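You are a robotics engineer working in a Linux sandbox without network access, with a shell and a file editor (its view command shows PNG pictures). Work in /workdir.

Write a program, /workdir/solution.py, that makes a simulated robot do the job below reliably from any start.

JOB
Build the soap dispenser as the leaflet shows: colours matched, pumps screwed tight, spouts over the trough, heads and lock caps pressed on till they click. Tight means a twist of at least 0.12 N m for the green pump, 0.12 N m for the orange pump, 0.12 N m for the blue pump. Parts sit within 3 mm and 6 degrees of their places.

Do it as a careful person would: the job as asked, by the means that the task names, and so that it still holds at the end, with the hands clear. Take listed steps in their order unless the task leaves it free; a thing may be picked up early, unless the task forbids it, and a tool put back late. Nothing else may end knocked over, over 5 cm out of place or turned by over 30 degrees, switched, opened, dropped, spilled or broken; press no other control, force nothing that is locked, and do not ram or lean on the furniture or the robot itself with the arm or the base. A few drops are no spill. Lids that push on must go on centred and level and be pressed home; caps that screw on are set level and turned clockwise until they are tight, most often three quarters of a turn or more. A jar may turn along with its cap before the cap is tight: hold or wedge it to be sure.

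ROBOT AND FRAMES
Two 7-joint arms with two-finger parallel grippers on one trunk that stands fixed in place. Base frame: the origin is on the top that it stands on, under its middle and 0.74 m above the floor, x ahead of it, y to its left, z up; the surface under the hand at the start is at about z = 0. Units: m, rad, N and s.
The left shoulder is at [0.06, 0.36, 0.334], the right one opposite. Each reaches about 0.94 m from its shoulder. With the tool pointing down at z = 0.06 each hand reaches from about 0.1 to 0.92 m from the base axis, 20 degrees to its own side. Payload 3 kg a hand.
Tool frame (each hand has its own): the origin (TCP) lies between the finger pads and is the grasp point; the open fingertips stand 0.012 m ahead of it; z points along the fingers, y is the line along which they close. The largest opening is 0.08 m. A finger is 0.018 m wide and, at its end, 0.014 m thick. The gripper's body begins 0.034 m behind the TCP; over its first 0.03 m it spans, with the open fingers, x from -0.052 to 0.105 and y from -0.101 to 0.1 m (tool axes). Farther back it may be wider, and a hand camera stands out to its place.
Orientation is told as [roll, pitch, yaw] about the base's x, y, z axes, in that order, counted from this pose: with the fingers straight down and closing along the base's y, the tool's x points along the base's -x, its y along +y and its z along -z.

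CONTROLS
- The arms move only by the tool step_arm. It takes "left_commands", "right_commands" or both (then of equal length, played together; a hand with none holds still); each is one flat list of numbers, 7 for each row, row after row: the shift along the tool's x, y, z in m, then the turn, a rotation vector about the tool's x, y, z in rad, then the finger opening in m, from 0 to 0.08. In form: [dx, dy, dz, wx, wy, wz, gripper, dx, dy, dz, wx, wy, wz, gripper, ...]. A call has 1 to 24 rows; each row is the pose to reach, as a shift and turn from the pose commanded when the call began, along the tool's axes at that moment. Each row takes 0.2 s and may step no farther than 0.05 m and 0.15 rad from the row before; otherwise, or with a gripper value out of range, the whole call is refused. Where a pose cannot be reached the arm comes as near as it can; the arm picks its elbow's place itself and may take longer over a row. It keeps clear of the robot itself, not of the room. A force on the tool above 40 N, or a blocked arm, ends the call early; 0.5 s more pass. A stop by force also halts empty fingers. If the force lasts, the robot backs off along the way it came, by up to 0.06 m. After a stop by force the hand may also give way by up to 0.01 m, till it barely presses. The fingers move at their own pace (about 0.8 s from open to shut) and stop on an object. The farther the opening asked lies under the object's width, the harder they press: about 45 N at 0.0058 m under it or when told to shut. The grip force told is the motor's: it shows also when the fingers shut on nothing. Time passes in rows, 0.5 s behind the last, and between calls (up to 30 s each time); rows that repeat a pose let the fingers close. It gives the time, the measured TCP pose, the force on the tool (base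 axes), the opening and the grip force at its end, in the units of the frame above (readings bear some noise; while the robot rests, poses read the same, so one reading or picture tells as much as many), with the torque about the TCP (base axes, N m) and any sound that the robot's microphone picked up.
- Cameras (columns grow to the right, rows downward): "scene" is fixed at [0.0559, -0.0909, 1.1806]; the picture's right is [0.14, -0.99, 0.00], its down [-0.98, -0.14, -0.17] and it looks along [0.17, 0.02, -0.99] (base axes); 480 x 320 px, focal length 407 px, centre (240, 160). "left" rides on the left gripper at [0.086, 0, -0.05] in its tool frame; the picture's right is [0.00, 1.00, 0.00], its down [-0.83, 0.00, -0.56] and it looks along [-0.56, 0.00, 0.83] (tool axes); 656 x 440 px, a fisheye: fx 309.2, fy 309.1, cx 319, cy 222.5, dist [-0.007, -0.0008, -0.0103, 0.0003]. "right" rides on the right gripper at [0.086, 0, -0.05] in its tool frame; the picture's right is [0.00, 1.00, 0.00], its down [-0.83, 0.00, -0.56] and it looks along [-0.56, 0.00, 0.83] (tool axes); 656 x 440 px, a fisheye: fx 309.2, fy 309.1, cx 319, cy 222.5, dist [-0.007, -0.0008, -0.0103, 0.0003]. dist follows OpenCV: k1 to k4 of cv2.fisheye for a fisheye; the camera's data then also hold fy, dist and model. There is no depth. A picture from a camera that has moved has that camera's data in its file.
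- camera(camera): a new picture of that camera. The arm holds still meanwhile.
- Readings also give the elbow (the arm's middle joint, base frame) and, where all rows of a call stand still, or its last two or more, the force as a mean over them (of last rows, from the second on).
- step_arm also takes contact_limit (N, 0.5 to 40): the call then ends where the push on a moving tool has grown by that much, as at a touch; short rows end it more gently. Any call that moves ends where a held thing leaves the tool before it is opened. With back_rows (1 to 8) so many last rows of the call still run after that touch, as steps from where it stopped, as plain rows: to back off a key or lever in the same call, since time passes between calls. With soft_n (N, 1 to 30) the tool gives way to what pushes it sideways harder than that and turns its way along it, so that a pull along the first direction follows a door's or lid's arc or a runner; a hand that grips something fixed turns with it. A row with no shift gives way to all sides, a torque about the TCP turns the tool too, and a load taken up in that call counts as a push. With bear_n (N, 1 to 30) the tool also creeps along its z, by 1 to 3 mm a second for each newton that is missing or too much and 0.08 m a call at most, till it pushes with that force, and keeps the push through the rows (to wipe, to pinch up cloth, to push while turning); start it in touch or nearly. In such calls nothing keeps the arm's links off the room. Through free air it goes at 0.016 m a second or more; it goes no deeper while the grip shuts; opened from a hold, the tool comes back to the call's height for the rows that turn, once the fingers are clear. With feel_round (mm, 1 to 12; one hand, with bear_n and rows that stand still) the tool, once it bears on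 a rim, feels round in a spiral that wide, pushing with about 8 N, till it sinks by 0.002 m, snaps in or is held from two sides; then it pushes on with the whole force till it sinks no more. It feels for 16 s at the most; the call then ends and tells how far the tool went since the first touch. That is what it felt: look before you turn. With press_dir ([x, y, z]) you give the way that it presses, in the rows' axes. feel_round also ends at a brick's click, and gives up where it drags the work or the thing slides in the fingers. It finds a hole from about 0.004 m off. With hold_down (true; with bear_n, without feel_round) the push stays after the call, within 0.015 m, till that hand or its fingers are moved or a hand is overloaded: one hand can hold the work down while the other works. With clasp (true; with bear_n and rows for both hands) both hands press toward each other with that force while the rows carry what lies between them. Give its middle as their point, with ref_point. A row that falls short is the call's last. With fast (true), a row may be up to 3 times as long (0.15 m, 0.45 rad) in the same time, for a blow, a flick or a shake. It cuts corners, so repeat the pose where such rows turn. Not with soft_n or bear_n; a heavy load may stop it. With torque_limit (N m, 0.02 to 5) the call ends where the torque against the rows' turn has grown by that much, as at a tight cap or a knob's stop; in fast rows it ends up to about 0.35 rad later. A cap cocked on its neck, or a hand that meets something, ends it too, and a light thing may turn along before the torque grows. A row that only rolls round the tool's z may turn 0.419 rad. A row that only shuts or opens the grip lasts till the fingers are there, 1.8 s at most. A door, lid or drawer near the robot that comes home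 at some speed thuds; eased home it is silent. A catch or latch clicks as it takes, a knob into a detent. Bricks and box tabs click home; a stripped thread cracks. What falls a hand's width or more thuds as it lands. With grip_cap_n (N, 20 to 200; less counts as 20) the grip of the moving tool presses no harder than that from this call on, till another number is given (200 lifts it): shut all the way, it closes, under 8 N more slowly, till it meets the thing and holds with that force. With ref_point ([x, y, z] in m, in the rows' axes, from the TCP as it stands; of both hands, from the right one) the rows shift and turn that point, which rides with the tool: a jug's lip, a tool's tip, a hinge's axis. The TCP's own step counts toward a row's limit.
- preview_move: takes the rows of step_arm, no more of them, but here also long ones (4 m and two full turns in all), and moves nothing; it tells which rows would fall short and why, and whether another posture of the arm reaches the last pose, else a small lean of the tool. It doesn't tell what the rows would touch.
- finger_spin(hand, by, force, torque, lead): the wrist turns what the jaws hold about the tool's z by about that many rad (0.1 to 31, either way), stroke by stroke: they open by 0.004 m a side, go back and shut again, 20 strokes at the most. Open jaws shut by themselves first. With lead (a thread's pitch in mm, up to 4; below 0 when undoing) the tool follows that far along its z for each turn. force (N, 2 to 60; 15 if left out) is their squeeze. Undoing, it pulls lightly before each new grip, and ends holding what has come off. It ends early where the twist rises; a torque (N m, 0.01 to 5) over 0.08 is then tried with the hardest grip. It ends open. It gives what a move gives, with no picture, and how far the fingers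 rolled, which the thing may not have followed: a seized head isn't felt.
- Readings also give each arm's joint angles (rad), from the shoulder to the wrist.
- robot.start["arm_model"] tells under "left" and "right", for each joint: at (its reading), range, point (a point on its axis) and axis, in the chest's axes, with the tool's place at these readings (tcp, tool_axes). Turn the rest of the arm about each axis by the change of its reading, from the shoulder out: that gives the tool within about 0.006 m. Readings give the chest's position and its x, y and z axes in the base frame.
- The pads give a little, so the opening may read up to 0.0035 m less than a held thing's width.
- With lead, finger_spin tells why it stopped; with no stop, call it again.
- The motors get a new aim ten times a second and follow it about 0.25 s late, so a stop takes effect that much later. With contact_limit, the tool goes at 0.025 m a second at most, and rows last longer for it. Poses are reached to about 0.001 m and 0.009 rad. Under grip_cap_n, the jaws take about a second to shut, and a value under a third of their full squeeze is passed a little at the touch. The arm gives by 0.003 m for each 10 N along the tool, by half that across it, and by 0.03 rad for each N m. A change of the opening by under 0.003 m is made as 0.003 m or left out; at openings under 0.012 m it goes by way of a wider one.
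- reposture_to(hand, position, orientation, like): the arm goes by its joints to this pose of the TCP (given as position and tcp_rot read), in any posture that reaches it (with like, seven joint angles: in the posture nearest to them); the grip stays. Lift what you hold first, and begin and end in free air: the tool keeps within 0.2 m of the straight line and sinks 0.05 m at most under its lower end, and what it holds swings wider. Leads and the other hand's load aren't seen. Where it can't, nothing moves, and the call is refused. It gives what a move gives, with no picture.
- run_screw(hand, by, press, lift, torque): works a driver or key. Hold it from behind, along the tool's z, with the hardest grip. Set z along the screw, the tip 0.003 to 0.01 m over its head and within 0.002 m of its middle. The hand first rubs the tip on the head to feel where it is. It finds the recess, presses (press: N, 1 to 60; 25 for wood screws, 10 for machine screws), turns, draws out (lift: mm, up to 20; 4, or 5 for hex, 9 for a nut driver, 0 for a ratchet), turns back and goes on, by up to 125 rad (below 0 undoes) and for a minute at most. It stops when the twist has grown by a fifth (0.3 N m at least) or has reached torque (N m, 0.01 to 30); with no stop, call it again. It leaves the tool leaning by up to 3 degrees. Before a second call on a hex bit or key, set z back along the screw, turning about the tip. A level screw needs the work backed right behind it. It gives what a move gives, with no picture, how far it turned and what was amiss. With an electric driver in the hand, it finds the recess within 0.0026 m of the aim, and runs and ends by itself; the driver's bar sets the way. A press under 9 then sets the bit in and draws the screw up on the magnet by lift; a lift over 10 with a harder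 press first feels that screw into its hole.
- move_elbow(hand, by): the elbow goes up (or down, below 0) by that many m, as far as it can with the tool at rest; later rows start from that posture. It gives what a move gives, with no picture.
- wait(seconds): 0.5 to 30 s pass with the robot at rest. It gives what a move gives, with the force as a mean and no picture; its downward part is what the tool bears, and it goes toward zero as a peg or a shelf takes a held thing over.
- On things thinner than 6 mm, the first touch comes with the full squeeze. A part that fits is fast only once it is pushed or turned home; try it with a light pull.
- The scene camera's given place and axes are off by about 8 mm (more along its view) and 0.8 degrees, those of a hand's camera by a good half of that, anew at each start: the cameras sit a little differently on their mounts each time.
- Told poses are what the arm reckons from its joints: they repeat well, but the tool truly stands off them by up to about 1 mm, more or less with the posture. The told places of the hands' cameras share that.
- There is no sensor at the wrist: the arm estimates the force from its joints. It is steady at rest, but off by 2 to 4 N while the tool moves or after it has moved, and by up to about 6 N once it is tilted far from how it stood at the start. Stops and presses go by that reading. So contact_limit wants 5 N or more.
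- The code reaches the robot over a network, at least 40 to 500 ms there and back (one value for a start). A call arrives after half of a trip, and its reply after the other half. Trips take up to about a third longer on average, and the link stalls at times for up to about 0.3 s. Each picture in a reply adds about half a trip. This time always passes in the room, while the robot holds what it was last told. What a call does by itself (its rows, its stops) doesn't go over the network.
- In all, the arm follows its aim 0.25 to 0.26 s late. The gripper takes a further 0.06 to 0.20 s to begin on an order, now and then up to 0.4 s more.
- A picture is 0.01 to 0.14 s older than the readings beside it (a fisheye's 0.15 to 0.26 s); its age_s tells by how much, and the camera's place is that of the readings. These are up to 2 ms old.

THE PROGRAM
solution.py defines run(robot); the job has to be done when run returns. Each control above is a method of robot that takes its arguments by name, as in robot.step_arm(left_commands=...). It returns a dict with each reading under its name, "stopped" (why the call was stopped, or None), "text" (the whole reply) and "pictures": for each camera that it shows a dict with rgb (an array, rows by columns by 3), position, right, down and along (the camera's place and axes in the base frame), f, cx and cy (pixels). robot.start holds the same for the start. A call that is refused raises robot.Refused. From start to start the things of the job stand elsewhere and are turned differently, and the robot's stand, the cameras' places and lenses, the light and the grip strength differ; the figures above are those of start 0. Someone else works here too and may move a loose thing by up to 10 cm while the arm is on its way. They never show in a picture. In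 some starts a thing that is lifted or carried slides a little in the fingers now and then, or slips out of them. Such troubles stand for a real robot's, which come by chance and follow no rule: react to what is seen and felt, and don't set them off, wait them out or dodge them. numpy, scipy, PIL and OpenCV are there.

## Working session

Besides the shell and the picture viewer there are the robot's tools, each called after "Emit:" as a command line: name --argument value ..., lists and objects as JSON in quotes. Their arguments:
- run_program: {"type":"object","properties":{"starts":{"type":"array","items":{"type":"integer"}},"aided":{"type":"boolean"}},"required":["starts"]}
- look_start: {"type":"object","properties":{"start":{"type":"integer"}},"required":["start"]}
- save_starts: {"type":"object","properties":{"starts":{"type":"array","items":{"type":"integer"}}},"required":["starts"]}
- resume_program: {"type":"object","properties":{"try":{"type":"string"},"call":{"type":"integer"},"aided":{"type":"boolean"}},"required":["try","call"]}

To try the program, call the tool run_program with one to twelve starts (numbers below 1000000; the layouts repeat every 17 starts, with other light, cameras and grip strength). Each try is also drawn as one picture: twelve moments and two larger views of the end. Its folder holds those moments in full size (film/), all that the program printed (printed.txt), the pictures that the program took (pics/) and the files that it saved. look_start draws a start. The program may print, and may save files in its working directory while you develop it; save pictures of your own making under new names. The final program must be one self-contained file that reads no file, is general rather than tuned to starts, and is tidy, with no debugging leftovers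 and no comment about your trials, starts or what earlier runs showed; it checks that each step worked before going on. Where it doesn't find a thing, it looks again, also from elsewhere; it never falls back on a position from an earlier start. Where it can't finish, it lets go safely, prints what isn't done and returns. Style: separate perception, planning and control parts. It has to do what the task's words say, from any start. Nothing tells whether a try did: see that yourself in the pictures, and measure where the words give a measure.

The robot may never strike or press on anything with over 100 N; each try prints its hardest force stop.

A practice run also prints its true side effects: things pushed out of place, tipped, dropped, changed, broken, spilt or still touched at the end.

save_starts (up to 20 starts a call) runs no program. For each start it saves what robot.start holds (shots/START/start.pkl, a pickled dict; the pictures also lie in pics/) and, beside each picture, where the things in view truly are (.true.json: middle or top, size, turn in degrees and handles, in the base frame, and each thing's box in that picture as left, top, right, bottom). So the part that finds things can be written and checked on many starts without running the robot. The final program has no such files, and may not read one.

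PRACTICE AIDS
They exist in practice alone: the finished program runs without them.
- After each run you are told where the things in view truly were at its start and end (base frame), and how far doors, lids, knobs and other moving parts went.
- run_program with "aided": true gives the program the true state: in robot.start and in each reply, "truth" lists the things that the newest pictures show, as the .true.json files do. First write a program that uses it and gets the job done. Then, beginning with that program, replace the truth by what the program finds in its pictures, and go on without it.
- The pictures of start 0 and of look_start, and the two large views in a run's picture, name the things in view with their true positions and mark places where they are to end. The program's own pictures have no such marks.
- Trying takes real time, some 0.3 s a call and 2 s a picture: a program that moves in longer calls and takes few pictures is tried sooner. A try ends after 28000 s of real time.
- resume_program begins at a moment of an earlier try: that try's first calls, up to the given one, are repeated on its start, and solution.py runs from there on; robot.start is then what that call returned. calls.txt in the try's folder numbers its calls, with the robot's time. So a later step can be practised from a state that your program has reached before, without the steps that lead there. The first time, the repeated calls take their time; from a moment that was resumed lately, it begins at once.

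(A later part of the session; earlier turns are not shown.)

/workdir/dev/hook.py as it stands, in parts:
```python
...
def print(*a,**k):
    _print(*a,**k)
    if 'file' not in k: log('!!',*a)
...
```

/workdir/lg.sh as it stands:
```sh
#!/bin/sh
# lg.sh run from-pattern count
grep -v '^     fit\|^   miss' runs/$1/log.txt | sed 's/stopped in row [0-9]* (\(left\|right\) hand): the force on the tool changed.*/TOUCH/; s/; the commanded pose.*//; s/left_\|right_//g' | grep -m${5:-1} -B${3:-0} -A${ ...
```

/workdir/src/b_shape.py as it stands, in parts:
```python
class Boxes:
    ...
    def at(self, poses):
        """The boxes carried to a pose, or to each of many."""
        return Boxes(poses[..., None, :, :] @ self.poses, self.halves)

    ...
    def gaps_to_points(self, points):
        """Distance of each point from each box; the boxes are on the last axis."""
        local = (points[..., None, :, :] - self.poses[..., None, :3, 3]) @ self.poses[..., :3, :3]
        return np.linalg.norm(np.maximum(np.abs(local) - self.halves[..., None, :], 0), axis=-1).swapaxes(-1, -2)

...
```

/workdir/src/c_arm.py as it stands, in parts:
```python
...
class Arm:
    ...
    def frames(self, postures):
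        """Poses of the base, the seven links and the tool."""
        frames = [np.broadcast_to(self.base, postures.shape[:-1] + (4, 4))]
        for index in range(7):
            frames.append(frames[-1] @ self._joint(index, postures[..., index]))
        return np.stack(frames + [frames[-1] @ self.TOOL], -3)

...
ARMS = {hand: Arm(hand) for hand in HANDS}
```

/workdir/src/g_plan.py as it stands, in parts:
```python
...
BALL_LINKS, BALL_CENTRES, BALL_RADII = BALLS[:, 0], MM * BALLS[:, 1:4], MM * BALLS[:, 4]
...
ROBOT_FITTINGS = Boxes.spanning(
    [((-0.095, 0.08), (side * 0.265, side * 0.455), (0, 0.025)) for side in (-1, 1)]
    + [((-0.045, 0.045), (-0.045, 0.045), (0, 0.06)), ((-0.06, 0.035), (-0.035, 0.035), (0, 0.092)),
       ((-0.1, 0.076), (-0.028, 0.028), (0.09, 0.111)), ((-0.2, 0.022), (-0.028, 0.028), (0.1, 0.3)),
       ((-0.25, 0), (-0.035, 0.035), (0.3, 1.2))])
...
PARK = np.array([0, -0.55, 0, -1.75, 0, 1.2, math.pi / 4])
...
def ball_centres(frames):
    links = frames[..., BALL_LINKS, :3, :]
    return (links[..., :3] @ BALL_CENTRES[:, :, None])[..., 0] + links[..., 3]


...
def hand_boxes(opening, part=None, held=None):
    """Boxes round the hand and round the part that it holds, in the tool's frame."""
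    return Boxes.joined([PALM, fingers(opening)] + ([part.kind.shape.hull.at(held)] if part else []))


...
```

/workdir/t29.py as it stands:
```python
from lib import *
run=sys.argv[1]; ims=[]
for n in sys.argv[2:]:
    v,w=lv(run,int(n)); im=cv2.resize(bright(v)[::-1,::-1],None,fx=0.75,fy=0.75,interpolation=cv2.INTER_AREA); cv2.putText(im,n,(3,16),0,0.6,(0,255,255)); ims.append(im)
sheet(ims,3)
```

```bash
cd /workdir && ./lg.sh 029_start37 "take" 0 7 | cut -c1-230; cat t24.py | head -40; cat > t47.py <<'E'
from lib import *
for q in ([-1.174,0.709,-0.174,-1.482,-0.118,2.046,2.966],[-1.199,0.494,-0.135,-1.774,0.083,2.263,2.556],[-1.202,0.478,-0.101,-1.89,-0.214,2.308,-0.417],[-1.016, 0.349, -0.126, -1.873, -0.176, 2.168, -0.273]):
    F=ARMS['left'].frames(np.array(q)); c=ball_centres(F); oc=ball_centres(ARMS['right'].frames(PARK)); hand=hand_boxes(0.08).at(F[-1])
    g=hand.gaps_to_points(oc)-BALL_RADII[:,None]; print('hand',[(int(i),int(j),round(g[i,j]*1000)) for i,j in zip(*np.unravel_index(np.argsort(g.ravel())[:3],g.shape))],end=' ')
    g=np.linalg.norm(c[:,None]-oc,axis=2)-BALL_RADII[:,None]-BALL_RADII; print('balls',[(int(i),int(j),round(g[i,j]*1000)) for i,j in zip(*np.unravel_index(np.argsort(g.ravel())[:3],g.shape))],end=' ')
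    g=ROBOT_FITTINGS.gaps_to_points(c)-BALL_RADII[:,None]; g[:5]=9; print('fit',[(int(i),int(j),round(g[i,j]*1000),(c[i]*1000).round().tolist()) for i,j in zip(*np.unravel_index(np.argsort(g.ravel())[:2],g.shape))])
E
python t47.py
```

```text
== t=179.1 cpu=64 take lock cap left grip#-1 4.8+0.8+0.2 RELAY [540.0 250.0 0.0|0.0 0.0 105.0]
   REFUSED left from [-0.426, 0.08, -0.257, -1.618, -0.047, 1.622, 1.869] to [-1.174, 0.709, -0.174, -1.482, -0.118, 2.046, 2.966] other [0.0, -0.55, -0.0, -1.75, 0.0, 1.2, 0.79] it found no way there
   REFUSED left from [-0.771, 0.393, -0.248, -1.557, -0.073, 1.838, 2.413] to [-1.174, 0.709, -0.174, -1.482, -0.118, 2.046, 2.966] other [0.0, -0.55, -0.0, -1.75, 0.0, 1.2, 0.79] it found no way ther
   REFUSED left from [-0.944, 0.552, -0.246, -1.525, -0.073, 1.945, 2.682] to [-1.174, 0.709, -0.174, -1.482, -0.118, 2.046, 2.966] other [0.0, -0.55, -0.0, -1.75, 0.0, 1.2, 0.79] it found no way ther
!! green name plate: the left arm refuses its path: it found no way there; nothing moved
locate 2 12 doubt [] moved ['lock cap[336.5 9.6 -0.2|0.0 0.0 0.0]', 'lock cap[183.5 -335.4 -0.4|0.0 0.0 0.0]']
== t=283.9 cpu=80 take lock cap left grip#-1 4.8+0.8+0.2 RELAY [540.0 250.0 0.0|0.0 0.0 105.0]
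   REFUSED left from [-0.428, 0.08, -0.255, -1.618, -0.045, 1.622, 1.865] to [-1.174, 0.709, -0.174, -1.483, -0.118, 2.047, 2.966] other [0.0, -0.55, 0.0, -1.75, -0.0, 1.2, 0.79] it found no way there
from lib import *
o=pickle.load(open('runs/024_start0/oracle.pkl','rb'))
w=World(); w.room=walls(2,2); w.postures={h:PARK for h in HANDS}
S={h:Space(w,h,[],-1) for h in HANDS}
def code(t): return 'Y' if 'every' in t else 'y' if 'another' in t else '~' if 'it does' in t else '.'
def mine(h,T):
    s=S[h]; B=hand_boxes(0.03); g=s.gap(B,[T],0.05)[0]
    Q=s.arm.postures(T); Q=Q[s.arm.slack(Q)>0.02]
    if not len(Q): return '  ik   '
    return f'{g*1000:3.0f}/{s.arm_gap(s.arm.frames(Q),B).max()*1000:<3.0f}'
for k in range(0,len(o),9):
    r=o[k:k+9]
    if r[0][3]==0: print(r[0][:3],'tilts',[x[4] for x in r])
    print(f'{r[0][3]:4d}',' '.join(code(x[-1])+mine(x[0],x[5]) for x in r))
hand [(2, 9, 43), (3, 2, 45), (3, 0, 47)] balls [(24, 7, 59), (25, 7, 69), (28, 7, 74)] fit [(15, 6, 56, [97.0, 94.0, 527.0]), (16, 6, 85, [143.0, 44.0, 531.0])]
hand [(3, 2, 67), (7, 2, 67), (7, 1, 70)] balls [(28, 7, 52), (27, 7, 56), (25, 7, 60)] fit [(15, 6, 69, [77.0, 136.0, 577.0]), (16, 6, 73, [121.0, 85.0, 577.0])]
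hand [(7, 3, 39), (3, 3, 39), (2, 3, 53)] balls [(28, 7, 73), (27, 7, 76), (25, 7, 77)] fit [(15, 6, 72, [78.0, 138.0, 579.0]), (16, 6, 76, [123.0, 89.0, 574.0])]
hand [(7, 3, 96), (7, 4, 133), (6, 3, 134)] balls [(28, 7, 166), (24, 7, 183), (27, 7, 186)] fit [(15, 6, 113, [99.0, 174.0, 605.0]), (16, 6, 122, [152.0, 132.0, 609.0])]
```

```bash
cd /workdir && grep -v "^   miss" runs/029_start45/log.txt | sed 's/stopped in row [0-9]* (\(left\|right\) hand): the force on the tool changed.*/TOUCH/' | sed -n '1,26p' | cut -c1-200;  python t29.py runs/029_start45 33 34 35
```

```text
cal 8 0.79 [1.5 -1.5 -3.4|-0.4 0.6 0.5]
cal 8 0.81 [1.5 3.3 -1.0|-0.3 0.5 0.1]
locate 1 12 doubt ['orange pump head'] moved ['leaflet[518.8 -172.6 1.9|48.1 -47.3 -79.5]']
locate 2 14 doubt [] moved []
== t=209.1 cpu=69 take lock bar left grip#-1 4.0+0.5+0.4 RELAY [580.0 300.0 0.0|0.0 0.0 0.0]
     fit v35 bar rest 3.0 [0.0 0.0 0.0|0.0 0.0 0.0] 0.00/0
     fit v35 lock bar 3.0 [1.5 -0.2 0.1|0.0 0.0 0.1] 0.84/305
     fit v35 lock bar 1.0 [0.0 0.0 0.1|0.0 0.0 -0.0] 0.84/305
       lock bar True T[-1.3, 0.2, -2.6] yaw-0.3 tilt0/0
     fit v36 lock bar 1.0 [-0.4 -0.2 -0.5|0.0 0.0 -0.0] 0.78/523
       lock bar True T[-0.8, 0.4, -2.1] yaw-0.2 tilt0/0
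!! green name plate: the fingers missed it
   ** v37 lock bar [ 0.459 -0.055  0.015] -> [ 0.463 -0.052  0.015] yaw -87.0->-85.0 tilt 0
locate 3 12 doubt ['orange pump head'] moved []
locate 4 14 doubt [] moved []
== t=317.2 cpu=93 take lock bar left grip#-1 4.3+0.4+0.2 RELAY [580.0 300.0 0.0|0.0 0.0 180.0]
     fit v51 bar rest 3.0 [0.0 0.0 0.0|0.0 0.0 0.0] 0.00/0
     fit v51 lock bar 3.0 [1.5 -0.2 -0.7|0.0 0.0 -0.0] 0.81/362
     fit v51 lock bar 1.0 [-0.2 -0.0 -0.2|0.0 0.0 0.0] 0.84/362
       lock bar True T[-1.3, -0.1, -1.5] yaw0.4 tilt0/0
     fit v52 lock bar 1.0 [-0.6 -0.1 -0.0|0.0 0.0 -0.0] 0.82/691
       lock bar True T[-0.7, 0.0, -1.4] yaw0.4 tilt0/0
     t=345.9 z=32.2 F=[-0.8  1.5  2.1] Tz=0.15 w=0.075  TOUCH
!! green name plate: something is in the way
locate 5 12 doubt ['orange pump head'] moved []
locate 6 14 doubt [] moved []
```

View /workdir/pics/a.png

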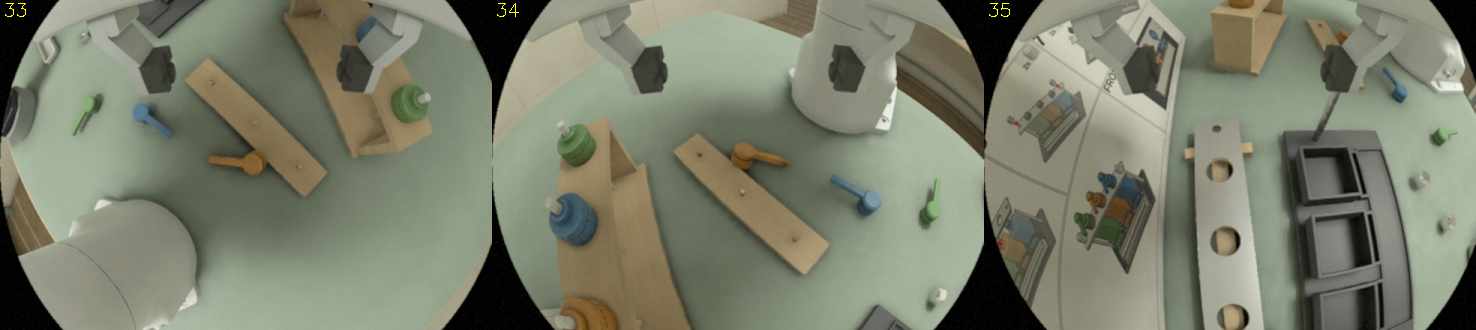

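```bash
cd /workdir; ls; wc -l src/*.py dev/*.py
```

```text
both.sh
dev
dimfit.py
f1.py
f2.py
found0.pkl
found1.pkl
found10.pkl
found11.pkl
found12.pkl
found13.pkl
found14.pkl
found15.pkl
found16.pkl
found2.pkl
found3.pkl
found4.pkl
found5.pkl
found6.pkl
found7.pkl
found8.pkl
found9.pkl
k0.py
lay.py
layouts.pkl
lg.sh
lib.py
m1.py
mk.sh
mo9.pkl
mont.py
o1.txt
o2.txt
ortho.py
pics
runs
shots
sl.py
solution.py
src
start0
sv.py
t1.py
t10.py
t11.py
t12.py
t13.py
t14.py
t15.py
t16.py
t17.py
t18.py
t19.py
t2.py
t20.py
t21.py
t22.py
t23.py
t24.py
t25.py
t26.py
t27.py
t28.py
t29.py
t3.py
t30.py
t31.py
t32.py
t33.py
t34.py
t35.py
t36.py
t37.py
t38.py
t39.py
t4.py
t40.py
t41.py
t42.py
t43.py
t44.py
t45.py
t46.py
t47.py
t5.py
t6.py
t7.py
t8.py
t9.py
tr.py
tri.py
    96 src/a_geom.py
   195 src/b_shape.py
   101 src/c_arm.py
   221 src/d_kit.py
   277 src/e_view.py
   254 src/f_find.py
   461 src/g_plan.py
   176 src/h_control.py
    84 src/i_scout.py
   272 src/j_job.py
   111 dev/b_shape_old.py
    44 dev/base.py
    14 dev/e1.py
    45 dev/e10.py
    16 dev/e11.py
    27 dev/e12.py
     9 dev/e13.py
    34 dev/e14.py
    21 dev/e15.py
    10 dev/e16.py
    54 dev/e17.py
     2 dev/e18.py
    17 dev/e19.py
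    60 dev/e2.py
    24 dev/e3.py
    15 dev/e4.py
    31 dev/e5.py
    11 dev/e6.py
    32 dev/e7.py
    34 dev/e8.py
    63 dev/e9.py
    24 dev/exp_slide.py
   110 dev/hook.py
    31 dev/stub0.py
  2976 total
```

```bash
cd /workdir; cat src/a_geom.py src/b_shape.py src/c_arm.py
```

```text
"""Builds the three-bottle soap dispenser of the leaflet with two arms and their hand cameras.

Parts of the program: geometry, shapes of the kit, perception, planning, control, and the job itself.
All lengths are in metres, all poses are 4 x 4 matrices in the base frame unless said otherwise.
"""
import functools
import itertools
import math
from dataclasses import dataclass, field, replace

import cv2
import numpy as np
from scipy import ndimage
from scipy.sparse import csgraph
from scipy.spatial.transform import Rotation

HANDS = ("left", "right")
OTHER = {"left": "right", "right": "left"}
COLOURS = ("green", "orange", "blue")
MM = 0.001


# ======================================================================================
# Geometry
# ======================================================================================

def pose(shift=(0, 0, 0), turn=(0, 0, 0)):
    """Pose from a shift and a rotation vector."""
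    matrix = np.eye(4)
    matrix[:3, :3] = cv2.Rodrigues(np.array(turn, float))[0]
    matrix[:3, 3] = shift
    return matrix


def planar(x=0.0, y=0.0, z=0.0, yaw=0.0):
    return pose((x, y, z), (0, 0, yaw))


def inverse(matrix):
    result = np.eye(4)
    result[:3, :3] = matrix[:3, :3].T
    result[:3, 3] = -matrix[:3, :3].T @ matrix[:3, 3]
    return result


def apply(matrix, points):
    return np.asarray(points) @ matrix[:3, :3].T + matrix[:3, 3]


def shifted(matrix, shift):
    result = matrix.copy()
    result[:3, 3] += shift
    return result


def raised(matrix, height):
    return shifted(matrix, (0, 0, height))


def turn_of(matrix):
    return Rotation.from_matrix(matrix[:3, :3]).as_rotvec()


def yaw_of(matrix):
    return math.atan2(matrix[1, 0], matrix[0, 0])


def tilt_of(matrix):
    return math.acos(min(1.0, matrix[2, 2]))


def wrap(angle, period=2 * math.pi):
    return (angle + period / 2) % period - period / 2


def distance(a, b):
    return float(np.linalg.norm(a[:3, 3] - b[:3, 3]))


def angle_between(a, b):
    return math.acos(max(-1.0, min(1.0, (np.sum(a[:3, :3] * b[:3, :3]) - 1) / 2)))


def between(a, b, shares):
    """The poses that lie the given shares of the straight way from a to b."""
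    turn, shift = turn_of(inverse(a) @ b), b[:3, 3] - a[:3, 3]
    return [shifted(a @ pose(turn=share * turn), share * shift) for share in shares]


def unit(vectors):
    return vectors / (np.linalg.norm(vectors, axis=-1, keepdims=True) + 1e-12)


TOOL_DOWN = pose(turn=(0, math.pi, 0))


class Boxes:
    """A batch of oriented boxes."""

    def __init__(self, poses, halves):
        self.poses = np.asarray(poses, float)
        self.halves = np.broadcast_to(halves, self.poses.shape[:-2] + (3,))

    @classmethod
    def spanning(cls, spans):
        """Boxes along the axes, each given by its ranges in x, y and z."""
        spans = np.array(spans, float).reshape(-1, 3, 2)
        poses = np.tile(np.eye(4), (len(spans), 1, 1))
        poses[:, :3, 3] = spans.mean(2)
        return cls(poses, np.ptp(spans, axis=2) / 2)

    @classmethod
    def joined(cls, batches):
        return cls(np.concatenate([batch.poses for batch in batches]),
                   np.concatenate([batch.halves for batch in batches]))

    def __getitem__(self, index):
        return Boxes(self.poses[index], self.halves[index])

    def at(self, poses):
        """The boxes carried to a pose, or to each of many."""
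        return Boxes(poses[..., None, :, :] @ self.poses, self.halves)

    def grown(self, margin):
        return Boxes(self.poses, self.halves + margin)

    def corners(self):
        local = np.array(list(itertools.product((-1, 1), repeat=3))) * self.halves[:, None]
        return local @ self.poses[:, :3, :3].swapaxes(1, 2) + self.poses[:, None, :3, 3]

    def bounds(self):
        reach = (np.abs(self.poses[..., :3, :3]) @ self.halves[..., None])[..., 0]
        return self.poses[..., :3, 3] - reach, self.poses[..., :3, 3] + reach

    def gaps_to_points(self, points):
        """Distance of each point from each box; the boxes are on the last axis."""
        local = (points[..., None, :, :] - self.poses[..., None, :3, 3]) @ self.poses[..., :3, :3]
        return np.linalg.norm(np.maximum(np.abs(local) - self.halves[..., None, :], 0), axis=-1).swapaxes(-1, -2)

    def gaps_to(self, others, enough):
        """Least gap between each of these boxes and the others, by separating axes; capped at enough."""
        mine = Boxes(self.poses.reshape(-1, 4, 4), self.halves.reshape(-1, 3))
        (low, high), (other_low, other_high) = mine.bounds(), others.bounds()
        near = np.flatnonzero(np.all((other_low < high.max(0) + enough) & (other_high > low.min(0) - enough), 1))
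        i, j = np.nonzero(np.all((other_low[near] < high[:, None] + enough)
                                 & (other_high[near] > low[:, None] - enough), 2))
        a, b = mine[i], others[near[j]]
        axes_a, axes_b = a.poses[:, :3, :3], b.poses[:, :3, :3]
        crossed = np.cross(axes_a[..., None], axes_b[:, :, None], axis=1).reshape(-1, 3, 9)
        axes = unit(np.concatenate([axes_a, axes_b, crossed], 2).swapaxes(1, 2))
        apart = (np.abs(axes @ (b.poses[:, :3, 3:] - a.poses[:, :3, 3:]))
                 - np.abs(axes @ axes_a) @ a.halves[..., None] - np.abs(axes @ axes_b) @ b.halves[..., None])[..., 0]
        gaps = np.full(len(low), enough, float)
        np.minimum.at(gaps, i, np.where(np.linalg.norm(axes, axis=2) > 0.5, apart, -1).max(1, initial=-1))
        return gaps.reshape(self.poses.shape[:-2])

    def depths(self, eye, rays):
        """How far each ray runs from the eye to the first box, and whether it comes in through a top face."""
        axes = self.poses[:, :3, :3]
        start = np.einsum("bij,bi->bj", axes, eye - self.poses[:, :3, 3])[:, :, None]
        pace = 1 / (axes.swapaxes(1, 2) @ rays.T + 1e-12)
        middle, half = -start * pace, self.halves[:, :, None] * np.abs(pace)
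        enter = middle - half
        near = enter.max(1)
        return near, (middle + half).min(1), enter[:, 2] >= near


class Shape:
    """A rigid thing of boxes and upright cylinders, with the edges that show in a picture. Built in millimetres."""

    def __init__(self, spacing=2.0):
        self.spacing = spacing * MM
        self.spans = []
        self.cylinders = []
        self.holes = []
        self.plain = []
        self.points = np.zeros((0, 3))
        self.tangents = np.zeros((0, 3))

    def _add(self, points, tangents):
        self.points = np.vstack([self.points, points])
        self.tangents = np.vstack([self.tangents, tangents])

    def line(self, a, b):
        a, b = MM * np.array(a), MM * np.array(b)
        count = max(3, round(np.linalg.norm(b - a) / self.spacing))
        share = (np.arange(count)[:, None] + 1) / (count + 1)
        self._add(a + share * (b - a), np.tile(unit(b - a), (count, 1)))

    def circle(self, x, y, z, radius):
        count = max(16, round(2 * math.pi * radius * MM / self.spacing))
        angles = np.arange(count) * 2 * math.pi / count
        cos, sin, zero = np.cos(angles), np.sin(angles), np.zeros(count)
        self._add(MM * np.c_[x + radius * cos, y + radius * sin, zero + z], np.c_[-sin, cos, zero])

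    def rectangle(self, x, y, z, length, width):
        corners = [(x + i * length / 2, y + j * width / 2, z) for i, j in ((1, 1), (-1, 1), (-1, -1), (1, -1))]
        for a, b in zip(corners, corners[1:] + corners[:1]):
            self.line(a, b)
        return corners

    def solid(self, x, y, low, high, length, width):
        self.spans.append(MM * np.array([(x - length / 2, x + length / 2), (y - width / 2, y + width / 2), (low, high)]))
        return self

    def box(self, x, y, low, high, length, width):
        for a, b in zip(self.rectangle(x, y, low, length, width), self.rectangle(x, y, high, length, width)):
            self.line(a, b)
        return self.solid(x, y, low, high, length, width)

    def frame(self, x, y, low, high, length, width, wall):
        """Four walls round an opening of the given length and width."""
        for side in (-1, 1):
            self.solid(x + side * (length + wall) / 2, y, low, high, wall, width + 2 * wall)
            self.solid(x, y + side * (width + wall) / 2, low, high, length, wall)
        self.rectangle(x, y, high, length, width)
        self.rectangle(x, y, high, length + 2 * wall, width + 2 * wall)
        return self

    def cylinder(self, x, y, low, high, radius, foot=True, plain=False):
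        """An upright cylinder; a plain one does not have the colour of the thing."""
        self.cylinders.append(MM * np.array([x, y, radius, low, high]))
        self.plain.append(plain)
        for z in (low, high)[not foot:]:
            self.circle(x, y, z, radius)
        return self

    def hole(self, x, y, low, high, radius):
        self.holes.append(MM * np.array([x, y, radius, low]))
        self.circle(x, y, high, radius)
        return self

    def boxes(self):
        return Boxes.spanning(self.spans)

    def hull(self):
        """Boxes that cover the whole thing."""
        return Boxes.spanning(self.spans + [((x - r, x + r), (y - r, y + r), (low, high))
                                            for x, y, r, low, high in self.cylinders])

    def outline(self):
        """One box round the whole thing."""
        low, high = self.hull.bounds()
        return Boxes.spanning(np.c_[low.min(0), high.max(0)])

    def edges(self, eye):
        """Edge points and their tangents as seen from eye, the flanks of the cylinders included."""
        points, tangents = [self.points], [self.tangents]
        for x, y, radius, low, high in self.cylinders:
            away = math.hypot(eye[0] - x, eye[1] - y)
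            if away > 1.3 * radius:
                count = max(1, round((high - low) / self.spacing))
                heights = low + (np.arange(count) + 0.5) * (high - low) / count
                for side in (-1, 1):
                    angle = math.atan2(eye[1] - y, eye[0] - x) + side * math.acos(radius / away)
                    foot = (x + radius * math.cos(angle), y + radius * math.sin(angle))
                    points.append(np.c_[np.tile(foot, (count, 1)), heights])
                    tangents.append(np.tile((0.0, 0.0, 1.0), (count, 1)))
        return np.vstack(points), np.vstack(tangents)

    def cast(self, eye, rays):
        """Depth of the first surface that each ray meets, whether it faces up and whether it has the thing's colour."""
        def within_circle(x, y, radius):
            dx, dy = eye[0] - x, eye[1] - y
            a = rays[:, 0] ** 2 + rays[:, 1] ** 2 + 1e-12
            b = dx * rays[:, 0] + dy * rays[:, 1]
            square = b * b - a * (dx * dx + dy * dy - radius * radius)
            root = np.sqrt(np.maximum(square, 0))
            return np.where(square > 0, (-b - root) / a, np.inf), np.where(square > 0, (-b + root) / a, -np.inf)

        def at_height(z):
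            return (z - eye[2]) / (rays[:, 2] + 1e-12)

        crossings = [self.boxes.depths(eye, rays)]
        for x, y, radius, low, high in self.cylinders:
            enter, leave = within_circle(x, y, radius)
            first, last = np.sort([at_height(low), at_height(high)], axis=0)
            crossings.append((np.maximum(enter, first), np.minimum(leave, last), first >= enter))
        near, far, on_top = (np.vstack(column) for column in zip(*crossings))
        for x, y, radius, low in self.holes:
            enter, leave = within_circle(x, y, radius)
            leave = np.minimum(leave, np.where(at_height(low) > 0, at_height(low), np.inf))
            inside = (enter < near) & (near < leave)
            near, on_top = np.where(inside, leave, near), on_top & ~inside
        near = np.where((near < far) & (near > 0), near, np.inf)
        first, each = near.argmin(0), np.arange(len(rays))
        hit = np.isfinite(near[first, each])
        return near[first, each], hit & on_top[first, each], hit & ~np.array([False] * len(self.spans) + self.plain)[first]
# ======================================================================================
# Arm kinematics
# ======================================================================================

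class Arm:
    """Kinematics of one seven-joint arm. Postures are arrays whose last axis holds the joint angles."""

    OFFSETS = (0, 0, 0, 0.0825, -0.0825, 0, 0.088)
    LENGTHS = (0.333, 0, 0.316, 0, 0.384, 0, 0)
    TWISTS = (0, -1, 1, 1, -1, 1, 1)
    READING_RANGE = np.array([(-2.862, -1.728, -2.862, 0.105, -2.862, -0.576, -3.647),
                              (2.862, 1.728, 2.862, 3.037, 2.862, 3.124, 2.077)])
    TOOL = planar(z=0.207, yaw=0.75 * math.pi)
    ZERO = np.array([0, 0, 0, 0, 0, math.pi, math.pi / 4])

    def __init__(self, hand):
        self.hand = hand
        self.side = 1 if hand == "left" else -1
        self.base = planar(0.06, 0.36 * self.side, 0.001)
        self.signs = np.array([-self.side, 1, -self.side, -1, -self.side, -1, -self.side])
        self.low, self.high = np.sort(self.from_readings(self.READING_RANGE), axis=0)
        self.links = [pose((a, 0, 0), (twist * math.pi / 2, 0, 0)) @ planar(z=d)
                      for a, d, twist in zip(self.OFFSETS, self.LENGTHS, self.TWISTS)]

    def from_readings(self, readings):
        return self.signs * readings + self.ZERO

    def to_readings(self, posture):
        return self.signs * (posture - self.ZERO)

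    def _joint(self, index, angles):
        turn = np.zeros(np.shape(angles) + (4, 4))
        turn[..., 0, 0] = turn[..., 1, 1] = np.cos(angles)
        turn[..., 1, 0] = np.sin(angles)
        turn[..., 0, 1] = -turn[..., 1, 0]
        turn[..., 2, 2] = turn[..., 3, 3] = 1
        return self.links[index] @ turn

    def frames(self, postures):
        """Poses of the base, the seven links and the tool."""
        frames = [np.broadcast_to(self.base, postures.shape[:-1] + (4, 4))]
        for index in range(7):
            frames.append(frames[-1] @ self._joint(index, postures[..., index]))
        return np.stack(frames + [frames[-1] @ self.TOOL], -3)

    def tool(self, postures):
        return self.frames(postures)[..., -1, :, :]

    def slack(self, postures):
        """Distance of the joints from their nearest limit."""
        return np.minimum(postures - self.low, self.high - postures).min(-1)

    def postures(self, tool, samples=120):
        """A spread of all postures that reach the tool pose, in closed form for each angle of the last joint."""
        q7 = np.linspace(self.low[6], self.high[6], samples)
        wrist = inverse(self.base) @ tool @ inverse(self.TOOL) @ np.linalg.inv(self._joint(6, q7))
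        shoulder = np.einsum("nij,ni->nj", wrist[:, :3, :3], (0, 0, self.LENGTHS[0]) - wrist[:, :3, 3])
        offset, upper, lower = self.OFFSETS[3], self.LENGTHS[2], self.LENGTHS[4]
        a, b = math.hypot(upper, offset), math.hypot(lower, offset)
        with np.errstate(invalid="ignore"):
            q4 = (np.arccos((a * a + b * b - np.sum(shoulder ** 2, 1)) / (2 * a * b)) - math.pi
                  - math.atan2(offset, upper) - math.atan2(offset, lower))
            across = offset - offset * np.cos(q4) - upper * np.sin(q4)
            along = -lower + offset * np.sin(q4) - upper * np.cos(q4)
            spread = np.arccos(along / np.hypot(shoulder[:, 0], shoulder[:, 1]))
        found = []
        for sign in (-1, 1):
            q6 = (np.arctan2(shoulder[:, 0], shoulder[:, 1]) + sign * spread) % (2 * math.pi)
            forward = shoulder[:, 0] * np.cos(q6) - shoulder[:, 1] * np.sin(q6)
            q5 = np.arctan2(shoulder[:, 2] / across, forward / across)
            forearm = self._joint(3, q4) @ self._joint(4, q5) @ self._joint(5, q6)
            turn = wrist[:, :3, :3] @ forearm[:, :3, :3].transpose(0, 2, 1)
            for flip in (-1, 1):
                q1 = np.arctan2(flip * turn[:, 1, 2], flip * turn[:, 0, 2])
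                q2 = flip * np.arccos(np.clip(turn[:, 2, 2], -1, 1))
                q3 = np.arctan2(flip * turn[:, 2, 1], -flip * turn[:, 2, 0])
                found.append(np.c_[q1, q2, q3, q4, q5, q6, q7])
        found = np.vstack(found)
        return found[self.slack(found) > 0]

    def jacobian(self, frames):
        axes, points = frames[..., 1:8, :3, 2], frames[..., 1:8, :3, 3]
        swing = np.cross(axes, frames[..., 8:, :3, 3] - points)
        return np.concatenate([swing, axes], -1).swapaxes(-1, -2)

    def follow(self, postures, tool):
        """The nearest postures that reach a tool pose close by, and which of them got there."""
        for _ in range(5):
            frames = self.frames(postures)
            now = frames[..., -1, :, :]
            error = np.concatenate([tool[:3, 3] - now[..., :3, 3],
                                    np.cross(now[..., :3, :3], tool[:3, :3], axis=-2).sum(-1) / 2], -1)
            if np.abs(error).max() < 1e-5:
                break
            jacobian = self.jacobian(frames)
            square = jacobian @ jacobian.swapaxes(-1, -2) + 1e-5 * np.eye(6)
            postures = postures + (jacobian.swapaxes(-1, -2) @ np.linalg.solve(square, error[..., None]))[..., 0]
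        return postures, np.abs(error).max(-1) < 1e-3


ARMS = {hand: Arm(hand) for hand in HANDS}
```

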